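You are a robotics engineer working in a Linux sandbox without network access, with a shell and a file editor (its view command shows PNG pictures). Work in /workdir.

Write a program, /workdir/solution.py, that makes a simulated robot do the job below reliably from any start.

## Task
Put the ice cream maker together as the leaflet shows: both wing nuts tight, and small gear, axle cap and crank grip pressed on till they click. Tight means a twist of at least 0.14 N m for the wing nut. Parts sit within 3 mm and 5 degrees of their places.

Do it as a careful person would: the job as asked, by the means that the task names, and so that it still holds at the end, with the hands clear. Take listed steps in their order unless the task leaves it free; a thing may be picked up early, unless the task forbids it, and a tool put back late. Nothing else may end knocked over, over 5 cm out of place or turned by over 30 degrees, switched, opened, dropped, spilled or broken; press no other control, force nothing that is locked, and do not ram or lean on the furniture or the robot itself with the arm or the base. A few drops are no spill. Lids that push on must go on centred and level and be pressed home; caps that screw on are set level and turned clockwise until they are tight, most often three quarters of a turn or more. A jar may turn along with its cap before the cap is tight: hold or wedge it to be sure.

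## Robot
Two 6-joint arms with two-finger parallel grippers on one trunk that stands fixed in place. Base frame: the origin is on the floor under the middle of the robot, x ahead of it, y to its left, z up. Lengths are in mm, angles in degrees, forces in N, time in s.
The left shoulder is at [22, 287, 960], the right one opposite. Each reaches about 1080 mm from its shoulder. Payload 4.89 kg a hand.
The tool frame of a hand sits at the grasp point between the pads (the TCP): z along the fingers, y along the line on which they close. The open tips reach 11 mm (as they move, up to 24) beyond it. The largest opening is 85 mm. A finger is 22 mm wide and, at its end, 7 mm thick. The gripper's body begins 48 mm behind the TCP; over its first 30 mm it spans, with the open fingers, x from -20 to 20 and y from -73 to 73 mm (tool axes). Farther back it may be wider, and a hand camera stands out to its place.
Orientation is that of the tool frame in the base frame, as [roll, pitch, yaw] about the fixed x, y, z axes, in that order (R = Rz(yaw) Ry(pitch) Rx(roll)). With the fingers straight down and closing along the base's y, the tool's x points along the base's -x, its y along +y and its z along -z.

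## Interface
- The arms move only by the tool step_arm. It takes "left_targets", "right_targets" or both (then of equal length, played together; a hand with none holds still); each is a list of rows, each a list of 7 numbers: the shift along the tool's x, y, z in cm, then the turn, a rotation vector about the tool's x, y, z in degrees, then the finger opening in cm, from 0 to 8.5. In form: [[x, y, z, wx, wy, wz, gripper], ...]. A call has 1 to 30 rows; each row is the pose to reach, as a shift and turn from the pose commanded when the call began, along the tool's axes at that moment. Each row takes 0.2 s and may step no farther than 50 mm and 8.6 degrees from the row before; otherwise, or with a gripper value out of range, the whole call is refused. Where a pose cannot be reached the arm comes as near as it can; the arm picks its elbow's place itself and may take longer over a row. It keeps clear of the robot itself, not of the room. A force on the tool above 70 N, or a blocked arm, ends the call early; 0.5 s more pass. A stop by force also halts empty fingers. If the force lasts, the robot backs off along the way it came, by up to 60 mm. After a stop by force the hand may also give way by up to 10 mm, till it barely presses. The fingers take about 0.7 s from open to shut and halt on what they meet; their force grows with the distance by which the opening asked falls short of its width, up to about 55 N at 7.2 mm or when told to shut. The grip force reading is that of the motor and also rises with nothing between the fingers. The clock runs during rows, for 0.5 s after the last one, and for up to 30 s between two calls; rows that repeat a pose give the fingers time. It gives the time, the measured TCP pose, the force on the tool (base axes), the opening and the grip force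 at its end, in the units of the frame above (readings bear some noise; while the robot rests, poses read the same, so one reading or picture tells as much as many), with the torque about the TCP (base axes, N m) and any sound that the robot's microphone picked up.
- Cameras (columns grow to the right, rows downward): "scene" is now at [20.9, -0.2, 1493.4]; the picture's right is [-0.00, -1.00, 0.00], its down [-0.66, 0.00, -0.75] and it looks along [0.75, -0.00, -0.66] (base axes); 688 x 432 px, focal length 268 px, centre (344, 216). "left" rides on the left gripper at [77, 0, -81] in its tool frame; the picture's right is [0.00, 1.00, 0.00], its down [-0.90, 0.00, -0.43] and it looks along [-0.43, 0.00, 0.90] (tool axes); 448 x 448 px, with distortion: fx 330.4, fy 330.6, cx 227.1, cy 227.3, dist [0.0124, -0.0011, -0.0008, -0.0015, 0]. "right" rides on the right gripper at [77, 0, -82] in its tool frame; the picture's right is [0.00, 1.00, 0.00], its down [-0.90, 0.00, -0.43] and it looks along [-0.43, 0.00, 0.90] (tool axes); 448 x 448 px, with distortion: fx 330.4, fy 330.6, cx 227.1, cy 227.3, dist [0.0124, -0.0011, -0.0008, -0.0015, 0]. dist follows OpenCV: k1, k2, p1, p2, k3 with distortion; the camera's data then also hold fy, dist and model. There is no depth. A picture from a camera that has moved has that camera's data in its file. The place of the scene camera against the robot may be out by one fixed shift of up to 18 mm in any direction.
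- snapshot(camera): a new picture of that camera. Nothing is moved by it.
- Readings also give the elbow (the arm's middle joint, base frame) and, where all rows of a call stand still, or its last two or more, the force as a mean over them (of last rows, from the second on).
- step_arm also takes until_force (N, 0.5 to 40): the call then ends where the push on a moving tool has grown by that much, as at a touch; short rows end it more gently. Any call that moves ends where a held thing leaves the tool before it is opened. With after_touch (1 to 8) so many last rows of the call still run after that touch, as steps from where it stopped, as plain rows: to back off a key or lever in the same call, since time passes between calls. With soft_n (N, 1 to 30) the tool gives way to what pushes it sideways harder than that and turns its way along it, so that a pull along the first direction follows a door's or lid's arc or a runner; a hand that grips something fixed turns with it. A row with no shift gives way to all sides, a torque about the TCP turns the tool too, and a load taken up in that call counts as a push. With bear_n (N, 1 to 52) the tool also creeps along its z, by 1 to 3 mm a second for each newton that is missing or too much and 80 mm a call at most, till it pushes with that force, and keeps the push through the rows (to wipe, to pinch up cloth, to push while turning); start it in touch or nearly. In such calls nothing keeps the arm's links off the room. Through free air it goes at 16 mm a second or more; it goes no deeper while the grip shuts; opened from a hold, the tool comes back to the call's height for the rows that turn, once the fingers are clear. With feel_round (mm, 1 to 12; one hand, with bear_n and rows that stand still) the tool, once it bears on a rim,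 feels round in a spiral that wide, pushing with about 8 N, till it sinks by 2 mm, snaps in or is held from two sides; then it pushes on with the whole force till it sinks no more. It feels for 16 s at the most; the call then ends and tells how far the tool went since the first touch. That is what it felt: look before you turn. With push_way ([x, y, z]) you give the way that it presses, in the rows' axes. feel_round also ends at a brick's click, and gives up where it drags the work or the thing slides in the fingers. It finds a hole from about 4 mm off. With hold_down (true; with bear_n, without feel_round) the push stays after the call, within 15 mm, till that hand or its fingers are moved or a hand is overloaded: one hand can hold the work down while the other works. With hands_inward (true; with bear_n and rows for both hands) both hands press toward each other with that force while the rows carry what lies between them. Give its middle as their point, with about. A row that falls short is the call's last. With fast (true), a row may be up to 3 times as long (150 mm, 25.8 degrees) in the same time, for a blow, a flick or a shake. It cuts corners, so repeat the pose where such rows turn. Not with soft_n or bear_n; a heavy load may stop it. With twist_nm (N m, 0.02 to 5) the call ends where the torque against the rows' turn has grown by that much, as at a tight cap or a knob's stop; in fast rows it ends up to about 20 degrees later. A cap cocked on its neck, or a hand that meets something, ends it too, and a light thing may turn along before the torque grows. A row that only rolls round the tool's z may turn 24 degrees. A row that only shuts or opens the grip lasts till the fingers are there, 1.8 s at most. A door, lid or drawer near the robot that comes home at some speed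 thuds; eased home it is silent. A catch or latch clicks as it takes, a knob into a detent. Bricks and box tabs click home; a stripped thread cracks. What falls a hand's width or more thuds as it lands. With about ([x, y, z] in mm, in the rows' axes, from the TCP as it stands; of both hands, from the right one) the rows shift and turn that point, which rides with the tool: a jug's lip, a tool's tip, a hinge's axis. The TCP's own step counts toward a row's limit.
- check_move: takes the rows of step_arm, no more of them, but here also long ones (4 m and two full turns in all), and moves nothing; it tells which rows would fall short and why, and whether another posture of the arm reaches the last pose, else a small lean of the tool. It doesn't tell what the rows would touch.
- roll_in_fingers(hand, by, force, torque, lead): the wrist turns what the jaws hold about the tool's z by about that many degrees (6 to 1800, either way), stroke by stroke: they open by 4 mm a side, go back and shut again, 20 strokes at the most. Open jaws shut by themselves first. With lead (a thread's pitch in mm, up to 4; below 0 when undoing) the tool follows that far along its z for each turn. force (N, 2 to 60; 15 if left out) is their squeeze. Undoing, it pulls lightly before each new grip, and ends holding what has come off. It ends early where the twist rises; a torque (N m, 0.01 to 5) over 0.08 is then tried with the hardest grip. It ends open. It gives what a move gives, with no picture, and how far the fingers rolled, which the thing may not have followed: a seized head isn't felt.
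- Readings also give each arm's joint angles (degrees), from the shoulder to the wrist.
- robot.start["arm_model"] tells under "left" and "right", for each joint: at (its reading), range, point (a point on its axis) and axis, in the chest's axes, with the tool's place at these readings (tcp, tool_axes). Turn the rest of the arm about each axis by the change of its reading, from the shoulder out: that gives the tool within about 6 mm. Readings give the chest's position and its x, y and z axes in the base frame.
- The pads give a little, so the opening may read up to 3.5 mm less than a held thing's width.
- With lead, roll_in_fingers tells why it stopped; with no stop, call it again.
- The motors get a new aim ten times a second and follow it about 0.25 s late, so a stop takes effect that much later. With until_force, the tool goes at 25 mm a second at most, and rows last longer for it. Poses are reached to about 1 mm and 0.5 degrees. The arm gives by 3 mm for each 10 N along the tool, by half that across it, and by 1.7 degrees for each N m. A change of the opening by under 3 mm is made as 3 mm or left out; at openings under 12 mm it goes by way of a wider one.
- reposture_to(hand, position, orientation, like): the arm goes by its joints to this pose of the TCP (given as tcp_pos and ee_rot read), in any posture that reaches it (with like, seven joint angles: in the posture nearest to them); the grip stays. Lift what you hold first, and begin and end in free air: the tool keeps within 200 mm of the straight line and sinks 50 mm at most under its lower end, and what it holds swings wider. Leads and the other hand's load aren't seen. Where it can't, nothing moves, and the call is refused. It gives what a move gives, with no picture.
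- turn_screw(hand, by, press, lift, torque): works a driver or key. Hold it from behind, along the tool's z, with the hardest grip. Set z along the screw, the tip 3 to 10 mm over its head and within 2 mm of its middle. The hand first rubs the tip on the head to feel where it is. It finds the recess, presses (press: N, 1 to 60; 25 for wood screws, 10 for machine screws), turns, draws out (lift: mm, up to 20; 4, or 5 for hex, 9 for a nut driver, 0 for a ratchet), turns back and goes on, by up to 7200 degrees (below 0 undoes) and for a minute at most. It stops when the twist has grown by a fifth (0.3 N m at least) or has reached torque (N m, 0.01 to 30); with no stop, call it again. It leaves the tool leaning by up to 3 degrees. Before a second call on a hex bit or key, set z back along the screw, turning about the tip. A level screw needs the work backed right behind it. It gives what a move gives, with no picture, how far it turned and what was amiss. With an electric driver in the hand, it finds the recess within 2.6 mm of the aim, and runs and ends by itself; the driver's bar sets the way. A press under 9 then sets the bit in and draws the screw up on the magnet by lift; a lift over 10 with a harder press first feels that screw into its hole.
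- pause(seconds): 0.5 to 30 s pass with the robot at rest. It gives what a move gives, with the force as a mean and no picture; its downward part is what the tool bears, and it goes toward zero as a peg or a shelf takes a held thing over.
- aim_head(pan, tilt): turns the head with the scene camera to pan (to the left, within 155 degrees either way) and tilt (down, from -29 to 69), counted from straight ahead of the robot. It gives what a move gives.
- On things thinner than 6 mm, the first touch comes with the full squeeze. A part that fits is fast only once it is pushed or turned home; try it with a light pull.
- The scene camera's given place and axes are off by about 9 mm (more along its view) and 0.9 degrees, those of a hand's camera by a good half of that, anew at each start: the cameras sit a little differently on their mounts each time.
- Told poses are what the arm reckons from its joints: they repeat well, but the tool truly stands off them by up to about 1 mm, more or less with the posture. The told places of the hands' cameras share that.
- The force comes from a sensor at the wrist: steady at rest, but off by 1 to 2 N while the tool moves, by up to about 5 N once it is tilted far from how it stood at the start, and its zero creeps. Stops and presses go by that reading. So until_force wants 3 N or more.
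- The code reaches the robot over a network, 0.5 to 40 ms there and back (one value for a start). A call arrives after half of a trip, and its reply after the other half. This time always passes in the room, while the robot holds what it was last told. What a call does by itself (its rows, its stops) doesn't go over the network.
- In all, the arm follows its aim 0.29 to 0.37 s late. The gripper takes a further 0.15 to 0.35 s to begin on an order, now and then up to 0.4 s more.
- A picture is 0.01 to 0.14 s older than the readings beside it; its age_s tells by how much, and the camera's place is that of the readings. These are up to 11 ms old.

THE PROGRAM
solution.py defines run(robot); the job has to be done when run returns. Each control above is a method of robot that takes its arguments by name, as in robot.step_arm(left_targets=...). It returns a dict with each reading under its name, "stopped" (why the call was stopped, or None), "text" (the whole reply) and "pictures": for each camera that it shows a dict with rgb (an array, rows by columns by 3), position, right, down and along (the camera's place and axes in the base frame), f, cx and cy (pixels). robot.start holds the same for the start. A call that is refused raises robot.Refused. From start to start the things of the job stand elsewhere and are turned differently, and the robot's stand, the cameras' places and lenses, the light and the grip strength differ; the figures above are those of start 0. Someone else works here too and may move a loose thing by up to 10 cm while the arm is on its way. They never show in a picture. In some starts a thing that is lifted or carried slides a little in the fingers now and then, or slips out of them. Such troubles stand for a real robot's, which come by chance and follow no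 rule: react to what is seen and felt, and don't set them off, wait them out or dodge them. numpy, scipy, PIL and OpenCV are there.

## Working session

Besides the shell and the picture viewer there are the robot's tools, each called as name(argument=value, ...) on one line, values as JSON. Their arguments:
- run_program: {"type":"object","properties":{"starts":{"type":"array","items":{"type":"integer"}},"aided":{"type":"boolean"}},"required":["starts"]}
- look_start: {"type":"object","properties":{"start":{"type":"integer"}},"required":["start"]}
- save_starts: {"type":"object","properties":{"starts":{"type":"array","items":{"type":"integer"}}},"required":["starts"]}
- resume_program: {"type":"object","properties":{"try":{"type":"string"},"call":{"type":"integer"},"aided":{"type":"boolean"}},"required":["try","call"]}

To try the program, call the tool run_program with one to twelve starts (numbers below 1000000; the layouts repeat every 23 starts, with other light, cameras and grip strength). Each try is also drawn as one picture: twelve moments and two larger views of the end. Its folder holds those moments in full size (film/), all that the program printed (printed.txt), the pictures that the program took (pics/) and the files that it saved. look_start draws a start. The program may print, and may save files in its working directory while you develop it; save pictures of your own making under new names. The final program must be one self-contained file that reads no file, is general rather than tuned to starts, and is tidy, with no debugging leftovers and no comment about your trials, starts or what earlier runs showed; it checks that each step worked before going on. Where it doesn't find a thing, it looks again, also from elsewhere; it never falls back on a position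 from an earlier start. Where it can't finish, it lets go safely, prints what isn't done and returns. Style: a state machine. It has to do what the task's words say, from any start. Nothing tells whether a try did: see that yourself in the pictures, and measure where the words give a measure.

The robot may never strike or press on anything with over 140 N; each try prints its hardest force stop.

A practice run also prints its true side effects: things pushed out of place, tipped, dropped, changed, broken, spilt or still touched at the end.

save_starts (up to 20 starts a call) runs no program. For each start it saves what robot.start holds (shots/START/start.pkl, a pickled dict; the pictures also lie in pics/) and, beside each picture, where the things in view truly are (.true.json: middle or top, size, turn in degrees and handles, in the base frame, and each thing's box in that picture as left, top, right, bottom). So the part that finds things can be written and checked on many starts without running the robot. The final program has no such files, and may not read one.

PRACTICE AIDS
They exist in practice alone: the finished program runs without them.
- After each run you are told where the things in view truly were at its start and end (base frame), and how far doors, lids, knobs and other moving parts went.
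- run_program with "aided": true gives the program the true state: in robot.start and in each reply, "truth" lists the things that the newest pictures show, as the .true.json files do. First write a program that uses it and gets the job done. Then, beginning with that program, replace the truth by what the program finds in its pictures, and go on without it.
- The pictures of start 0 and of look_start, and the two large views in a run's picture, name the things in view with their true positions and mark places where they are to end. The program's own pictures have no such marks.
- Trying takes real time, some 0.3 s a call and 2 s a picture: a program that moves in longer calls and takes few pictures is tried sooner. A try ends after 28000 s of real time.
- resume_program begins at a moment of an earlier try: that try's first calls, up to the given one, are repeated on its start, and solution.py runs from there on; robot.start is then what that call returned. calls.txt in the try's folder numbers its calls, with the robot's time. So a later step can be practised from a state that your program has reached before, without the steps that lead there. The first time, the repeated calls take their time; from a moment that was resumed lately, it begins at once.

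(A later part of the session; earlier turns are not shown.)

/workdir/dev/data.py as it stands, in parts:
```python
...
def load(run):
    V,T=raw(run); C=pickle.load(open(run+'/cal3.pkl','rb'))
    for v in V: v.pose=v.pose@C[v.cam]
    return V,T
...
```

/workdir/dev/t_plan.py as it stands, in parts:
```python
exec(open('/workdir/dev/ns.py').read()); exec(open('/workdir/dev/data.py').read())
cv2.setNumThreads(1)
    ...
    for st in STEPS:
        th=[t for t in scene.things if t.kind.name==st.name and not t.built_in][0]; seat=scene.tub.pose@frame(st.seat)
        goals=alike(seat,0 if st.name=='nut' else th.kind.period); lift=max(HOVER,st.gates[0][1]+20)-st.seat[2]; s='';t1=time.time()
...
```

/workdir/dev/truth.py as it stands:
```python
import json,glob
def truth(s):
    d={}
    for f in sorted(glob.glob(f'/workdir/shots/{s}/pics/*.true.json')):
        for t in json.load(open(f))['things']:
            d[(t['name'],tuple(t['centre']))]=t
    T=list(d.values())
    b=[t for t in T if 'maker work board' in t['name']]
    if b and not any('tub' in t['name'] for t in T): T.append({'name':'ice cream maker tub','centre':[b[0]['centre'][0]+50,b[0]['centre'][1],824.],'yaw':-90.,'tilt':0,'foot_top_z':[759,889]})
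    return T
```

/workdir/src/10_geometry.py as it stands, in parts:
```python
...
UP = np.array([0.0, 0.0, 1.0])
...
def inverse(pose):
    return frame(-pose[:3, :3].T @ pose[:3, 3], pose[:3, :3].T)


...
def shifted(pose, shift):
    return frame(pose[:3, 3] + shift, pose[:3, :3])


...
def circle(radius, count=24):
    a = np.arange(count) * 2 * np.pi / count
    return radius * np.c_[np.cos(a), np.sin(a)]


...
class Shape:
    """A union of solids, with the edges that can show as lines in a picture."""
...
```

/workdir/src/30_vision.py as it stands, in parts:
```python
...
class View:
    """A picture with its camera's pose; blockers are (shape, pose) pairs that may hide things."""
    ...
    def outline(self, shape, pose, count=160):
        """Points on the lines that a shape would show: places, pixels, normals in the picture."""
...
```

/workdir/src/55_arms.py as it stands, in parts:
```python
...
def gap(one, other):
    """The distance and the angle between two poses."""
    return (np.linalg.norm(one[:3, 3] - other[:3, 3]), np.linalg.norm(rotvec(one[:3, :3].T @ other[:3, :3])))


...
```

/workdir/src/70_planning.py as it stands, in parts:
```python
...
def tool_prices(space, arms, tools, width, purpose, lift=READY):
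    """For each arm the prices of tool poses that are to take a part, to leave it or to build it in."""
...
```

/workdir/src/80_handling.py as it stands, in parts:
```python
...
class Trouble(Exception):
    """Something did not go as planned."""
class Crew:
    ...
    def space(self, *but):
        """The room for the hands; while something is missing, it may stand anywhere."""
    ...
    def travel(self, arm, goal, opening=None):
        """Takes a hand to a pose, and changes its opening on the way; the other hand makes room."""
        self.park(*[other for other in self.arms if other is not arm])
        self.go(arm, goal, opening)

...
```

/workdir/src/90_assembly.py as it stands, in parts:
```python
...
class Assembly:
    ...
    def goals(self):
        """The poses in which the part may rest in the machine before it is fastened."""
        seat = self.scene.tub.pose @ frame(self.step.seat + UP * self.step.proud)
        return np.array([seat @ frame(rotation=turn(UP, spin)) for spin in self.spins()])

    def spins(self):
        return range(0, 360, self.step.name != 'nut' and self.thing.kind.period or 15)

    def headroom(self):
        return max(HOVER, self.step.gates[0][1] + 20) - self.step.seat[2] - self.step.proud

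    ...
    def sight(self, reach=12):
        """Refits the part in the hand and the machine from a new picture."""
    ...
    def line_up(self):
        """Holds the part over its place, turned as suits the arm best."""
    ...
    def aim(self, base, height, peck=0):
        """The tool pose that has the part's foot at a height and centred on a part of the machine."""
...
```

```bash
cd /workdir && cat src/90_assembly.py src/99_dev.py dev/build.py
```

```text
# ---------------------------------------------------------------- the state machine

MOST_SETBACKS = 14
TIGHT, FORK_SHUT, FORK_OPEN = 0.22, 17.0, 44.0
PECKS = [(0, 0), *circle(1.2, 2), *circle(1.2, 6)[[1, 4, 2, 5]], *circle(2.4, 12)]
MESH_PECKS = [0, *[side * 0.9 * k for k in range(1, 8) for side in (1, -1)]]


class Assembly:
    """Each state is a method that returns the next one; trouble leads to recover."""

    def __init__(self, robot):
        self.robot, self.crew = robot, Crew(robot)
        self.link, self.scene = self.crew.link, None
        self.step, self.thing, self.hop, self.arm = None, None, None, None
        self.sureness, self.spin = 0.0, 0.0
        self.setbacks, self.hops, self.surveys = 0, 0, 0

    def run(self):
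        state = self.find_table
        while state:
            log('==', state.__name__, self.step and self.step.title, 'call', CALLS[0], 'time', self.link.readings['time'])  #DEV
            try:
                state = state()
            except (Trouble, self.robot.Refused) as trouble:
                log('!! TROUBLE', repr(trouble))  #DEV
                self.setbacks += 1
                state = self.recover if self.setbacks < MOST_SETBACKS + 4 else self.report

    # ---- finding

    def find_table(self):
        """Finds the board roughly with the head's camera."""
        picture = self.robot.start['pictures']['scene']
        for pan in (0, 25, -25, None):
            middle, share = spot_board(View(picture, told_pose(picture)))
            if share > 0.45:
                self.scene = self.crew.scene = Scene(frame(middle))
                return self.survey
            if pan is not None:
                self.robot.aim_head(pan=pan, tilt=42)
                picture = self.robot.snapshot(camera='scene')['pictures']['scene']
        return self.report

    def survey(self):
        """Looks over the whole board; the first time, this also calibrates the hands' cameras."""
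        views, scene = [], self.scene
        for arm in self.crew.arms:
            self.arm = arm
            some = self.crew.survey(arm, (0, 25, -25)[self.surveys % 3])
            if not self.surveys:
                arm.correction = calibrate(some)[0]
                for view in some:
                    view.pose = told_pose(view.picture) @ arm.correction
            views += some
        if not self.surveys:
            scene.board = find_board(views, scene.board)
            scene.ground = bare_ground(scene.board)
        self.surveys += 1
        scene.search(views, scene.board[:3, 3], (230, 480))
        if scene.tub.pose is None or self.thing and self.thing.pose is None:
            raise Trouble('something is missing')
        scene.tub.pose = frame(scene.tub.pose[:3, 3], turn(UP, wrap(heading(scene.tub.pose[:3, 0]), 180)))
        return self.choose

    def undone(self):
        done = [thing.step for thing in self.scene.things if thing.fast] if self.scene else []
        return [step for step in STEPS if step not in done]

    def choose(self):
        """Takes up the first step of the leaflet that is not done."""
        if self.scene.tub.pose is None:
            return self.survey
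        if not self.undone():
            return self.withdraw
        self.step = self.undone()[0]
        things = [t for t in self.scene.things if t.kind.name == self.step.name and t.step in (None, self.step)]
        self.thing = min(things, key=lambda t: (t.step is None, t.pose is None, t is not self.thing))
        if self.thing.step:
            return self.fastening()
        return self.seek if self.thing.pose is None else self.look

    def seek(self):
        """Looks for a lost part around its last place, and then everywhere."""
        spot, self.thing.last_seen = self.thing.last_seen, None
        if spot is None:
            return self.survey
        spot = np.append(spot[:2], BOARD_TOP)
        self.scene.search(self.crew.views_of(spot, 120, 3, best_lean=22), spot, (150, 150))
        return self.seek if self.thing.pose is None else self.look

    def look(self):
        """Finds the part's pose anew from close by."""
        thing = self.thing
        views = self.crew.views_of(thing.middle, thing.shape.radius, 2 + (len(thing.kind.rests) > 1), thing)
        self.scene.prepare(views, thing)
        score, pose = match(thing.kind, thing.middle, views, self.scene.ground)
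        log('look', score, show(pose)); note('look', views, [(thing.shape, pose)]); truth(thing)  #DEV
        if score < FOUND:
            thing.pose, thing.last_seen = None, thing.middle
            raise Trouble('the part is not where it was')
        thing.pose, self.sureness = pose, agreement(thing.shape, pose, views)
        return self.plan

    # ---- taking and leaving

    def goals(self):
        """The poses in which the part may rest in the machine before it is fastened."""
        seat = self.scene.tub.pose @ frame(self.step.seat + UP * self.step.proud)
        return np.array([seat @ frame(rotation=turn(UP, spin)) for spin in self.spins()])

    def spins(self):
        return range(0, 360, self.step.name != 'nut' and self.thing.kind.period or 15)

    def headroom(self):
        return max(HOVER, self.step.gates[0][1] + 20) - self.step.seat[2] - self.step.proud

    def plan(self):
        self.hop = plan_hop(self.crew.space(self.thing), self.crew.arms, self.thing, self.goals(), self.headroom())
        self.hops += 1
        log('plan', describe(self.thing), self.hop.price, self.hop.arm.name, 'w', self.hop.width, 'lean', tilt_of(self.hop.start @ self.hop.grasp @ frame(rotation=UPSIDE_DOWN)), 'to', self.hop.landing and show(self.hop.landing[0]))  #DEV
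        if not np.isfinite(self.hop.price) or self.hops > 4 * len(STEPS):
            raise Trouble('no grasp suits the part')
        self.arm, self.thing.pose = self.hop.arm, self.hop.start
        return self.pick

    def pick(self):
        arm, thing, hop = self.arm, self.thing, self.hop
        self.crew.travel(arm, backed(thing.pose @ hop.grasp, READY), hop.width + SPARE)
        view = arm.photograph()
        self.scene.prepare([view], thing)
        score, pose = track(thing.shape, thing.pose, [view], (2, 2, 0.15, 0.7, 0.7, 2), lattice((8, 8, 0), 1))
        log('ready', score, 'of', self.sureness, show(inverse(thing.pose) @ pose)); note('ready', [view], [(thing.shape, pose)]); truth(thing)  #DEV
        if score < 0.5 * self.sureness:
            raise Trouble('the part has moved')
        thing.pose, tool = pose, pose @ hop.grasp
        thing.failed_grasps.append(tool)
        arm.settle(backed(tool, READY), 0.8)
        if not arm.move(tool, 5, until_force=5):
            arm.settle(tool, 0.5)
        if gap(arm.pose, tool)[0] > 3:
            raise Trouble('the fingers met something')
        arm.grip(0)
        held = inverse(arm.pose) @ thing.pose
        jaws = held @ hop.grasp
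        held = shifted(turned(held, swing(jaws[:3, 1], (0, 1, 0)), jaws[:3, 3]), (0, -jaws[1, 3], 0))
        thing.pose, thing.held, self.link.sounds = None, held, []
        self.make_sure_of_load()
        if arm.move(shifted(arm.pose, UP * 14), 5, until_force=15):
            raise Trouble('the part is caught')
        self.make_sure_of_load()
        return self.set_down if hop.landing else self.line_up

    def holding(self):
        return 0.4 * self.hop.width < self.arm.width < self.hop.width + 6

    def make_sure_of_load(self):
        if not self.holding():
            raise Trouble('the part is not in the hand')

    def let_go(self):
        """Opens the hand and draws it back; the part stays where it is."""
        arm, thing = self.arm, self.thing
        thing.pose, thing.held = arm.pose @ thing.held, None
        arm.grip(max(self.hop.width, arm.width) + SPARE)
        arm.move(arm.in_reach(backed(arm.pose, READY)), 15)

    def set_down(self):
        """Leaves the part on the mat, where a better grasp can be had."""
        arm, thing, space = self.arm, self.thing, self.crew.space()
        ways = [self.hop.landing] if self.hop.landing else [
            *landings(space, thing.kind, self.hop.start[:3, :3]), [self.hop.start] * 2]
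        tools = np.array([alike(way[0], thing.kind.period) @ inverse(thing.held) for way in ways])
        prices = tool_prices(space, [arm], tools.reshape(-1, 4, 4), self.hop.width, 'leave')[0]
        way, spin = np.unravel_index(np.argmin(prices) if np.isfinite(prices.min()) else -1 % len(prices), tools.shape[:2])
        tool = tools[way, spin]
        self.crew.travel(arm, shifted(tool, UP * 22))
        self.make_sure_of_load()
        arm.move(shifted(tool, UP * -8), 2.5, until_force=3.5)
        log('set down', show(arm.pose @ thing.held))  #DEV
        self.let_go()
        thing.pose = ways[way][1]
        return self.choose if self.setbacks < MOST_SETBACKS else self.withdraw

    # ---- building in

    def sight(self, reach=12):
        """Refits the part in the hand and the machine from a new picture."""
        self.make_sure_of_load()
        thing, tool, view = self.thing, self.arm.pose, self.arm.photograph()
        self.scene.prepare([view])
        pose, pinch = tool @ thing.held, apply(tool, (0, 0, 18))
        score, pose = track(thing.shape, pose, [view], (0.3, 0.3, 0.3, 0.4, 0.6, 0.6), lattice((9, 0, 9), 1) @ tool[:3, :3].T,
                            spun(pose, tool[:3, 1], (-24, -16, -8, 8, 16, 24), pinch), tool[:3, :3])
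        log('held', score, 'moved', (inverse(tool) @ pose)[:3, 3] - thing.held[:3, 3], rotvec((inverse(tool) @ pose)[:3, :3] @ thing.held[:3, :3].T)); note('held', [view], [(thing.shape, pose)]); truth(thing)  #DEV
        if score < 0.7 * SEEN:
            raise Trouble('the part sits badly in the hand')
        thing.held = inverse(tool) @ pose
        view.hand.append((thing.shape, pose))
        if self.scene.refit_machine([view], reach) < SEEN and self.scene.refit_machine([view], 110) < SEEN:
            raise Trouble('the machine is not where it was')
        return view

    def line_up(self):
        """Holds the part over its place, turned as suits the arm best."""
        for _ in range(2):
            tools = self.goals() @ inverse(self.thing.held)
            prices = tool_prices(self.crew.space(), [self.arm], tools, self.hop.width, 'build', self.headroom())[0]
            prices += [gap(tool, self.arm.pose)[1] / 300 for tool in tools]
            if not np.isfinite(prices.min()):
                raise Trouble('this grasp does not suit the machine')
            self.spin, hover = self.spins()[np.argmin(prices)], shifted(tools[np.argmin(prices)], UP * self.headroom())
            if max(gap(self.arm.pose, hover)) < 6 or self.aligned(hover):
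                break
            self.crew.travel(self.arm, hover)
            self.sight()
        return self.insert

    def aligned(self, hover):
        return False

    def aim(self, base, height, peck=0):
        """The tool pose that has the part's foot at a height and centred on a part of the machine."""
        tub, seat, spin = self.scene.tub.pose, np.array(self.step.seat, float), self.spin
        if self.step.name == 'wheel':
            spin -= wrap(heading(self.scene.built('gear').pose[:3, 0]) - heading(tub[:3, 0]), 36) * 10 / 28
        if base.kind.name == 'gear':
            base, spin, peck = self.scene.built('bridge'), spin + MESH_PECKS[peck], 0
        spot = apply(base.pose, (*seat[:2], height) - np.array(base.step.seat if base.step else 0))
        goal = frame((*spot[:2], tub[2, 3] + height), tub[:3, :3] @ turn(UP, spin))
        sight = heading((goal @ inverse(self.thing.held))[:3, :3] @ (-77, 0, 105))
        return shifted(goal, turn(UP, sight) @ (*PECKS[peck], 0)) @ inverse(self.thing.held)

    def foot(self):
        return (self.arm.pose @ self.thing.held)[2, 3] - self.scene.tub.pose[2, 3]

    def pass_gate(self, base, height, bottom):
        """Lowers the part through a gate, trying spots around it where it lands on a rim."""
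        arm = self.arm
        if self.foot() > height + 10:
            arm.move(shifted(self.aim(base, height), UP * (self.foot() - height)), 20, rest=0)
            if arm.move(self.aim(base, height + 7), 5, until_force=5):
                raise Trouble('the part met something on its way down')
        view = self.sight()
        if base is not self.scene.tub:
            self.scene.refit_part(base, [view])
        for peck in range(len(MESH_PECKS if base.kind.name == 'gear' else PECKS)):
            arm.settle(self.aim(base, height + 3, peck))
            arm.move(shifted(self.aim(base, height, peck), UP * (bottom - height)), 2.5, until_force=4)
            self.make_sure_of_load()
            log('peck', peck, 'foot', self.foot(), 'gate', height)  #DEV
            if self.foot() < height - 2.6:
                return
            arm.move(shifted(arm.pose, UP * (height + 3 - self.foot())), rest=0)
        raise Trouble('the part finds no way in')

    def insert(self):
        step, thing = self.step, self.thing
        rest = step.seat[2] + step.proud
        bottoms = [height + 7 for _, height in step.gates[1:]] + [rest - 2]
        for (name, height), bottom in zip(step.gates, bottoms):
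            self.pass_gate(self.scene.built(name), height, bottom)
            for force in (6, 10):
                if self.foot() > bottom + 3.5:
                    self.arm.move(shifted(self.arm.pose, UP * (bottom - self.foot())), 2.5, until_force=force)
        log('seated', self.foot(), 'of', rest)  #DEV
        self.let_go()
        thing.pose = frame((*thing.pose[:2, 3], self.scene.tub.pose[2, 3] + rest), turn(UP, heading(thing.pose[:3, 0])))
        thing.step, thing.failed_grasps = step, []
        return self.fastening()

    def fastening(self):
        return self.press if self.step.press else self.screw if self.step.proud else self.check

    # ---- fastening

    def best_hand(self, tools, prices):
        """Makes the arm with the cheapest of some tool poses the working one, and gives that pose."""
        arm, best = np.unravel_index(np.argmin(prices), prices.shape)
        if not np.isfinite(prices.min()):
            raise Trouble('no hand gets there')
        self.arm = self.crew.arms[arm]
        return tools[best]

    def stud(self):
        return apply(self.scene.built('bridge').pose, (*self.step.seat[:2], 0))

    def screw(self):
        """Turns the nut down with the fingers as a loose fork about its wings, half a turn at a time."""
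        axes = [tool_axes(heading(self.stud() - arm.base), lean) for arm in self.crew.arms for lean in range(9)]
        forks = np.array([frame(-16 * a[:, 2], a) for a in axes])
        tools = forks + frame(self.stud() + UP * 24) - np.eye(4)
        prices = np.array([arm.strain(tools) + 30 * (1 + tools[:, 2, 2]) + (arm is not self.arm) / 3 for arm in self.crew.arms])
        middle = self.best_hand(forks, prices)
        arm, nut = self.arm, self.thing

        def rolled(angle):
            return shifted(middle, self.stud() + UP * 24) @ frame(rotation=turn(UP, angle))

        def angle_now():
            return heading(middle[:3, :3].T @ arm.pose[:3, 0])

        start = (heading(middle[:3, :3].T @ nut.pose[:3, 0]) + 125) % 180 - 125
        self.crew.travel(arm, arm.in_reach(shifted(rolled(start), UP * 35)), FORK_OPEN)
        self.scene.refit_machine([arm.photograph()])
        arm.settle(shifted(rolled(start), UP * 22), 0.8)
        if arm.move(rolled(start), 4, until_force=5):
            raise Trouble('the fingers met something')
        arm.settle(rolled(start), 0.5)
        most, strained = 0.0, 0
        for stroke in range(18):
            slack, arm.opening = arm.reading('ft_torque')[2], FORK_SHUT
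            slow = False
            while angle_now() < 93 and most < TIGHT and strained < 14:
                if slow:
                    arm.roll(3.5, 4)
                else:
                    slow = bool(arm.roll(95 - angle_now(), 23.9 if stroke < 9 and not most else 9.5, twist_nm=0.1))
                    tries = 0
                twist, tries = arm.reading('ft_torque')[2] - slack, tries + 1
                if twist > 0.06:
                    most, strained = max(most, twist), strained + 1
                elif tries > 8:
                    slow = False
                log('stroke', stroke, 'angle', angle_now(), 'twist', twist)  #DEV
            arm.opening = FORK_OPEN
            if most >= TIGHT or strained >= 14:
                break
            back = angle_now() - 190
            while angle_now() > back + 3:
                arm.roll(back - angle_now(), 23.9)
        arm.grip(FORK_OPEN)
        arm.move(arm.in_reach(shifted(arm.pose, UP * 35)), 15)
        nut.fast = most > 0.17
        return self.check

    def press(self):
        """Presses on the part's top with the edge of the fingers, harder and harder, till it clicks."""
        thing, opening = self.thing, 14.0 * (self.step.name == 'gear')
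        if not self.link.heard('snap'):
            def top():
                return apply(thing.pose, (0, 0, thing.shape.vertices[:, 2].max()))

            edges = np.array([frame(-axes @ (9.5 * np.sign(lean), 0, fingertip(opening)), axes)
                              for lean in range(-52, 53, 8) if abs(lean) > 8
                              for axes in [tool_axes(azimuth, lean) for azimuth in ROUND]])
            tools = edges + frame(top() + UP * 2) - np.eye(4)
            prices = tool_prices(self.crew.space(thing), self.crew.arms, tools, opening - SPARE, 'take')
            prices += [[gap(tool, arm.pose)[1] / 200 + (arm is not self.arm) for tool in tools] for arm in self.crew.arms]
            edge, arm = self.best_hand(edges, prices), self.arm
            self.crew.travel(arm, shifted(edge, top() + UP * 30), opening)
            self.scene.refit_machine([arm.photograph()])
            arm.settle(shifted(edge, top() + UP * 8), 0.4)
            slack = arm.reading('wrist_force')
            arm.move(shifted(edge, top() - UP * 4), 1.5, until_force=3)
            for force in np.linspace(0, self.step.press, 10)[1:]:
                sunk = (shifted(edge, top()) - arm.pose)[2, 3]
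                if self.link.heard('snap') or sunk > self.step.proud + 5:
                    break
                arm.bear(UP * force - (arm.reading('wrist_force') - slack))
            arm.move(arm.in_reach(shifted(arm.pose, UP * 40)), 15)
        thing.fast = self.link.heard('snap')
        if self.link.heard('pop') and self.scene.built('cap') not in (None, thing):
            self.scene.built('cap').fast = False
        self.link.sounds = []
        return self.check

    # ---- checking

    def check(self):
        """Looks whether the part sits where it should."""
        thing, step, scene = self.thing, self.step, self.scene
        views = self.crew.views_of(thing.middle, thing.shape.radius, 2, thing, arm=self.arm, best_lean=46)
        if scene.refit_machine(views, 24) < SEEN and scene.refit_machine(views, 110) < SEEN:
            raise Trouble('the machine is not where it was')
        scene.prepare(views, thing)
        seat = scene.tub.pose @ frame(step.seat, turn(UP, heading(thing.pose[:3, 0]) - heading(scene.tub.pose[:3, 0])))
        turns = np.linspace(-0.5, 0.5, 13)[1:] * (thing.kind.period % 360)
        score, pose = track(thing.shape, seat, views, (1, 1, 0.5, 1, 1, 3), lattice((3, 3, 6), 1) + UP * 6,
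                            spun(seat, UP, set(turns), seat[:3, 3]))
        off = pose[:3, 3] - seat[:3, 3]
        log('check', score, 'off', off, 'tilt', tilt_of(pose), 'yaw', heading(pose[:3, 0])); note('check', views, [(thing.shape, pose)]); truth(thing)  #DEV
        thing.pose = pose if score > SEEN else seat
        if score > SEEN and (np.hypot(*off[:2]) > 3 or off[2] > step.proud + 2.5 or tilt_of(pose) > 5) and not thing.fast:
            thing.step, self.sureness = None, score
            self.setbacks += 1
            return self.plan if self.setbacks < MOST_SETBACKS else self.withdraw
        thing.fast = thing.fast or not step.proud
        if not thing.fast:
            raise Trouble('the part is not fast')
        return self.choose

    # ---- trouble and the end

    def recover(self):
        """Gets the hand clear, with its part set down safely, and starts the step again."""
        arm, thing = self.arm, self.thing
        if thing and thing.held is not None:
            if self.holding():
                self.hop = self.hop._replace(landing=None)
                if not arm.move(arm.in_reach(shifted(arm.pose, UP * 35)), 5, until_force=15):
                    return self.set_down
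                self.let_go()
            else:
                thing.held, thing.last_seen = None, arm.pose[:3, 3]
                arm.grip(max(self.hop.width, arm.width) + SPARE)
        if arm and arm.pose[2, 3] < BOARD_TOP + 220:
            arm.move(arm.in_reach(backed(arm.pose, 40)), 10, until_force=15)
        return self.choose if self.setbacks < MOST_SETBACKS else self.withdraw

    def withdraw(self):
        self.crew.park(*self.crew.arms)
        return self.report

    def report(self):
        if self.undone():
            print('Not done:', ', '.join(step.title for step in self.undone()))
        return None


def run(robot):
    Assembly(robot).run()
def truth(thing): LOG.append('    truth ' + '; '.join('%s %s yaw %s tilt %s z %s' % (t['name'], t['centre'], t['yaw'], t['tilt'], t['foot_top_z']) for t in TRUTH.get('now') or [] if t['name'].endswith((thing.kind.name, 'tub'))))  #DEV
class Counted:  #DEV
    def __init__(s, r): s.r, s.start, s.Refused = r, r.start, r.Refused  #DEV
    def __getattr__(s, k):  #DEV
        def call(**a):  #DEV
            o = getattr(s.r, k)(**a); CALLS[0] += 1  #DEV
            if k == 'snapshot': TRUTH['now'] = o.get('truth')  #DEV
            return o  #DEV
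        return call  #DEV
def run(robot):  #DEV
    import pickle, traceback, time  #DEV
    job = Assembly(Counted(robot)); t0 = time.process_time()  #DEV
    try: job.run()  #DEV
    except Exception: LOG.append(traceback.format_exc()); print(LOG[-1][-600:])  #DEV
    print('setbacks', job.setbacks, 'cpu', round(time.process_time() - t0), [l[11:70] for l in LOG if l.startswith('!!')])  #DEV
    open('log.txt', 'w').write('\n'.join(LOG)); pickle.dump(NOTES, open('notes.pkl', 'wb'))  #DEV
"""build.py [final]: joins src/*.py into solution.py; 'final' strips the #DEV lines."""
import sys,glob
final='final' in sys.argv; out=''
for f in sorted(glob.glob('/workdir/src/*.py')):
    t=''.join(l for l in open(f) if not(final and l.rstrip().endswith('#DEV'))).strip('\n')
    if t: out+=('\n\n\n' if out else '')+t
open('/workdir/solution.py','w').write(out+'\n'); compile(out,'solution.py','exec'); print(out.count('\n')+1,'lines')
```

```bash
cd /workdir && ls runs | tail -5; ls runs/019_start91 | head; cat shots/4/pics/000_scene.true.json | head -c 1800; echo; cat dev/mock.py; cat dev/data.py; cat dev/ns.py; tail -5 runs/016*/calls.txt
```

```text
019_start87
019_start88
019_start89
019_start90
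019_start91
cal3.pkl
calls.txt
film
film.png
pics
printed.txt
scene.pkl
shots.pkl
solution.py
{"time_s": 0.0, "things": [{"name": "cream can", "centre": [837.0, 172.0, 798.0], "size": [85.0, 85.0, 78.0], "yaw": 26.0, "tilt": 0, "foot_top_z": [759.0, 837.0], "box": [277, 184, 302, 213]}, {"name": "dasher", "centre": [725.0, 170.0, 820.0], "size": [73.0, 10.0, 121.0], "yaw": -90.0, "tilt": 0, "foot_top_z": [759.0, 880.0], "box": [276, 201, 299, 227]}, {"name": "can cover", "centre": [870.0, 290.0, 770.0], "size": [88.0, 88.0, 22.0], "yaw": -90.0, "tilt": 0, "foot_top_z": [759.0, 780.0], "box": [251, 193, 274, 208]}, {"name": "gear bridge", "centre": [861.0, -230.0, 786.0], "size": [176.0, 97.0, 39.0], "yaw": -90.0, "tilt": 0, "foot_top_z": [767.0, 806.0], "box": [371, 185, 418, 207]}, {"name": "flanged bush", "centre": [791.0, 411.0, 767.0], "size": [24.0, 24.0, 17.0], "yaw": 78.0, "tilt": 0, "foot_top_z": [759.0, 776.0], "box": [222, 211, 229, 217]}, {"name": "crank wheel", "centre": [715.0, -180.0, 774.0], "size": [89.0, 89.0, 30.0], "yaw": -90.0, "tilt": 0, "foot_top_z": [759.0, 789.0], "box": [373, 214, 398, 236]}, {"name": "wing nut", "centre": [728.0, 88.0, 766.0], "size": [33.0, 14.0, 18.0], "yaw": -145.0, "tilt": 90, "foot_top_z": [759.0, 773.0]}, {"name": "wing nut", "centre": [644.0, 173.0, 768.0], "size": [33.0, 14.0, 18.0], "yaw": -49.0, "tilt": 0, "foot_top_z": [759.0, 777.0], "box": [280, 238, 289, 246]}, {"name": "small gear", "centre": [833.0, -382.0, 764.0], "size": [34.0, 35.0, 10.0], "yaw": -162.0, "tilt": 0, "foot_top_z": [759.0, 769.0], "box": [427, 199, 437, 206]}, {"name": "axle cap", "centre": [680.0, -285.0, 767.0], "size": [18.0, 18.0, 16.0], "yaw": -90.0, "tilt": 0, "foot_top_z": [759.0, 775.0]}, {"name": "crank grip", "centre": [700.0, -329.0, 770.0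], "size": [23.0, 23.0, 36.0], "yaw": 176.0, "tilt": 86, "foot_top_z": [757.0, 783.0], "b
"""Kinematics-only stand-in for dry runs."""
import sys,pickle,copy,runpy,os,numpy as np
sys.path.insert(0,'/workdir/dev')
from scipy.spatial.transform import Rotation as Rot
from lib0 import ik,rpy
from truth import truth
class Mock:
    class Refused(Exception): pass
    def __init__(s,n):
        s.start=pickle.load(open(f'/workdir/shots/{n}/start.pkl','rb')); s.start['truth']=truth(n); s.st=dict(s.start); s.n=0
    def reply(s): s.n+=1; r=dict(s.st); r['pictures']={}; return r
    def step_arm(s,left_targets=None,right_targets=None,**kw):
        for h,rows in (('left',left_targets),('right',right_targets)):
            if rows is None: continue
            assert 1<=len(rows)<=30
            p0=np.array(s.st[h+'_tcp_pos']); R0=rpy(s.st[h+'_ee_rot']); pp,RR=p0,R0
            for r in rows:
                p=p0+R0@np.array(r[:3])*10; R=R0@Rot.from_rotvec(r[3:6],degrees=True).as_matrix()
                w=Rot.from_matrix(RR.T@R).as_rotvec(degrees=True)
                assert kw.get("fast") or np.linalg.norm(p-pp)<=50.01 and (np.linalg.norm(w)<=8.6 or (np.hypot(*w[:2])<1e-3 and abs(w[2])<=24)) and 0<=r[6]<=8.5,(r,w)
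                q=ik(h,p,R)
                if q is None or abs(q[5])>175: print('MOCK unreachable',h,p.round(),q)
                pp,RR=p,R
            s.st[h+'_tcp_pos']=list(p.round(1).tolist()); s.st[h+'_ee_rot']=Rot.from_matrix(R).as_euler('xyz',degrees=True).round(1).tolist(); s.st[h+'_width']=r[6]*10
            s.st['time']=round(s.st['time']+.2*len(rows)+.5,1)
        return s.reply()
    def snapshot(s,camera): s.n+=1; return {'stopped':None,'text':'','pictures':{camera:s.start['pictures'][camera]},'truth':s.start['truth']}
    def __getattr__(s,k): return lambda **kw: s.reply()
if __name__=='__main__':
    m=Mock(int(sys.argv[1])); os.makedirs('/tmp/mock',exist_ok=True); os.chdir('/tmp/mock')
    runpy.run_path('/workdir/solution.py')['run'](m); print('calls',m.n,'time',m.st['time'])
"""exec after ns.py: access to the collected survey runs."""
RUNS=sorted(glob.glob('/workdir/runs/01[789]_start*'),key=lambda r:int(r.split('start')[-1])%23); RUNS=[r for k,r in enumerate(RUNS) if k==0 or (int(r.split('start')[-1])-int(RUNS[k-1].split('start')[-1]))%23]
def raw(run):
    S=pickle.load(open(run+'/shots.pkl','rb')); V=[]
    for s in S:
        v=View(s,told_pose(s),s['tool'],[(fingers(s['width']),s['tool'])]); v.cam=s['cam']; v.tag=s['tag']; v.tool=s['tool']; V.append(v)
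    T={}
    for s in S:
        for t in s['truth'] or []:
            k=t['name'].split()[-1]
            if k=='nut': k=([k for k in T if 'nut' in k and np.linalg.norm(np.subtract(T[k]['centre'],t['centre']))<25]+['nut%d'%sum('nut' in k for k in T)])[0]
            T[k]=t
    return V,T
def load(run):
    V,T=raw(run); C=pickle.load(open(run+'/cal3.pkl','rb'))
    for v in V: v.pose=v.pose@C[v.cam]
    return V,T
def draw(v,items,size=300,pad=8):
    P=[v.outline(sh,po,900)[1] for sh,po in items]; P=np.vstack(P)
    if not len(P): return np.zeros((size,size,3),np.uint8)
    c=(P.min(0)+P.max(0))/2; r=(P.max(0)-P.min(0)).max()/2+pad; sc=size/2/r
    M=np.array([[-sc,0,size/2+sc*c[0]],[0,-sc,size/2+sc*c[1]]])
    im=cv2.warpAffine(np.ascontiguousarray(v.picture['rgb'][...,::-1]),M,(size,size),flags=cv2.INTER_CUBIC)
    for p in P@M[:,:2].T+M[:,2]: cv2.circle(im,tuple(np.round(p).astype(int)),1 if sc>4 else 0,(255,0,255),-1)
    return im
def ortho(V,c,half,z,res=0.25):
    g=np.arange(-half,half,res); X,Y=np.meshgrid(c[0]-g,c[1]-g,indexing='ij'); P=np.stack([X,Y,X*0+z],-1); A=[]
    for v in V:
        px,_=v.project(P); a=v.sample(px); a[~v.inside(px)]=np.nan
        if np.isfinite(a).mean()>.5: A.append(a)
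    im=np.nan_to_num(np.nanmedian(A,0)).clip(0,255).astype(np.uint8)[...,::-1].copy()
    for k in range(-half//10*10,half,10):
        i=int((half-k)/res)
        if 0<=i<len(im): im[i,::4]=(255,0,255) if k else (255,0,0); im[::4,i]=(255,0,255) if k else (255,0,0)
    return im
"""exec this: loads the program's pieces (with DEV lines) into the namespace."""
import sys,glob,pickle,time,os,json
sys.path.insert(0,'/workdir/dev')
for _f in sorted(glob.glob('/workdir/src/*.py')): exec(compile(open(_f).read(),_f,'exec'))
from mont import mont
np.set_printoptions(suppress=True,precision=2,linewidth=160)
def log(*a): print(*a)
384 602.4 s snapshot
385 604.2 s step_arm
386 605.2 s step_arm
387 605.3 s snapshot
388 608.1 s step_arm
```

```bash
cd /workdir && python3 - <<'E'
import re
p='src/90_assembly.py'; s=open(p).read()
a=s.index('    def line_up(self):'); b=s.index('    def aim(self')
s=s[:a]+'''    def line_up(self):
        """Holds the part over its place, turned as suits the arm best."""
        for again in (False, True):
            tools = self.goals() @ inverse(self.thing.held)
            prices = tool_prices(self.crew.space(), [self.arm], tools, self.hop.width, 'build', self.headroom())[0]
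            prices += [gap(tool, self.arm.pose)[1] / 300 for tool in tools]
            if not np.isfinite(prices.min()):
                raise Trouble('this grasp does not suit the machine')
            self.spin, hover = self.spins()[np.argmin(prices)], shifted(tools[np.argmin(prices)], UP * self.headroom())
            if again and max(gap(self.arm.pose, hover)) < 6:
                break
            self.crew.travel(self.arm, hover)
            self.sight()
        return self.insert

'''+s[b:]
open(p,'w').write(s)
E
sed -i 's/built_in/step/g' dev/t_plan.py dev/t_why.py
cat > dev/notes.py <<'E'
"""notes.py RUN k k k ...: overlays of noted fits -> /tmp/n.png"""
exec(open('/workdir/dev/ns.py').read())
run=sorted(glob.glob('/workdir/runs/%s*'%sys.argv[1]))[-1]; N=pickle.load(open(run+'/notes.pkl','rb'))
def shp(v,f): return Shape((v.astype(float),f.astype(int)))
def view_of(n,pose,tool,hand):
    f='%s/pics/%03d_%s'%(run,n[0],n[1]); j=json.load(open(f+'.json')); j=j.get('camera',j)
    pic=dict(j,rgb=cv2.imread(f+'.png')[...,::-1]); 
    if 'f' not in pic: pic['f']=pic['fx']
    return View(pic,pose,tool,[(shp(v,f_),p) for v,f_,p in hand])
def draw(v,items,size=400,pad=14,dots=True):
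    P=np.vstack([v.outline(sh,po,500)[1] for sh,po in items])
    if len(P): c=(P.min(0)+P.max(0))/2; r=(P.max(0)-P.min(0)).max()/2+pad
    else: c,r=np.array([224,224]),224
    if os.environ.get('FULL'): c,r=np.array([224,224]),224
    sc=size/2/r; M=np.array([[-sc,0,size/2+sc*c[0]],[0,-sc,size/2+sc*c[1]]])
    im=cv2.warpAffine(np.ascontiguousarray(v.picture['rgb'][...,::-1]),M,(size,size),flags=cv2.INTER_CUBIC)
    if dots:
        for p in P@M[:,:2].T+M[:,2]: cv2.circle(im,tuple(np.round(p).astype(int)),1 if sc>4 else 0,(255,0,255),-1)
    return im
if __name__=='__main__' and len(sys.argv)>2:
    ims=[]; S=int(os.environ.get('S',380))
    for k in sys.argv[2:]:
        _,tag,views,items=N[int(k)]
        for vw in views:
            im=draw(view_of(*vw),[(shp(v,f),p) for v,f,p in items],S); cv2.putText(im,'%s %s c%d'%(k,tag,vw[0][0]),(4,16),0,.55,(0,255,255),1); ims.append(im)
    c=min(len(ims),int(os.environ.get('C',4))); ims+=[0*ims[0]]*(-len(ims)%c)
    cv2.imwrite('/tmp/n.png',np.vstack([np.hstack(ims[i:i+c]) for i in range(0,len(ims),c)]))
E
ls runs/019_start91/pics | head -4; cat runs/019_start91/pics/$(ls runs/019_start91/pics | grep json | sed -n 5p) | head -c 600; echo; head -3 runs/019_start91/calls.txt; python3 dev/build.py
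```

```text
000_left.json
000_left.png
000_right.json
000_right.png
{"position": [775.7, 341.9, 1086.0], "right": [0.8221, 0.5694, 0.0003], "down": [0.5032, -0.7268, 0.4674], "along": [0.2664, -0.3841, -0.8841], "f": 330.4, "cx": 227.1, "cy": 227.3, "fy": 330.6, "dist": [0.0124, -0.0011, -0.0008, -0.0015, 0], "model": "radial", "age_s": 0.021}
1 2.1 s step_arm
2 4.2 s step_arm
3 4.2 s snapshot
1808 lines
```

run_program(starts=[27], aided=true)

```text
start 27: the program ran to its end; ended at 2697 s after 1053 calls; force stops 0; side effects: none; picture: runs/020_start27/film.png
truly, at the start (base frame, mm): cream can middle [837.0, 172.0, 798.0], turned 26.0 degrees; dasher middle [725.0, 170.0, 820.0], turned -90.0 degrees; can cover middle [870.0, 290.0, 770.0], turned -90.0 degrees; gear bridge middle [861.0, -230.0, 786.0], turned -90.0 degrees; flanged bush middle [791.0, 411.0, 767.0], turned 78.0 degrees; wheel spacer middle [882.0, 378.0, 763.0], turned 116.0 degrees; crank wheel middle [715.0, -180.0, 774.0], turned -90.0 degrees; wing nut middle [728.0, 88.0, 766.0], turned -145.0 degrees; wing nut middle [644.0, 173.0, 768.0], turned -49.0 degrees; small gear middle [833.0, -382.0, 764.0], turned -162.0 degrees; axle cap middle [680.0, -285.0, 767.0], turned -90.0 degrees; crank grip middle [700.0, -329.0, 770.0], turned 176.0 degrees; ice cream maker work board middle [790.0, 0.0, 774.0], turned -90.0 degrees
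truly, at the end (base frame, mm): cream can middle [839.0, 2.0, 810.0], turned 71.0 degrees; can cover middle [839.0, 2.0, 854.0], turned 19.0 degrees; gear bridge middle [860.0, 2.0, 886.0], turned -90.0 degrees; flanged bush middle [791.0, 411.0, 767.0], turned 78.0 degrees; wheel spacer middle [882.0, 378.0, 763.0], turned 116.0 degrees; crank wheel middle [715.0, -180.0, 774.0], turned -90.0 degrees; wing nut middle [814.0, -49.0, 780.0], turned 138.0 degrees; small gear middle [833.0, -382.0, 764.0], turned -161.0 degrees; axle cap middle [680.0, -285.0, 767.0], turned -90.0 degrees; crank grip middle [700.0, -324.0, 770.0], turned 98.0 degrees
truly, parts that move: kitchen scale tare button slides from 0 (shut) to 2 (open) mm: -0 at the start, -0 to -0 on the way, -0 at the end
Not done: right wing nut, flanged bush, wheel spacer, small gear, crank wheel, axle cap, crank grip
setbacks 14 cpu 121 ["Trouble('the part finds no way in')", "Trouble('the part is not fast')", "Trouble('the part is not fast')", "Trouble('the part is not fast')", "Trouble('the part is not fast')", "Trouble('the part is not fast')", "Trouble('the part is not fast')", "Trouble('the part is not fast')", "Trouble('the part is not fast')", "Trouble('the part is not fast')", "Trouble('the part is not fast')", "Trouble('the part is not fast')", "Trouble('the part is not fast')", "Trouble('the machine is not where it was')"]
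```

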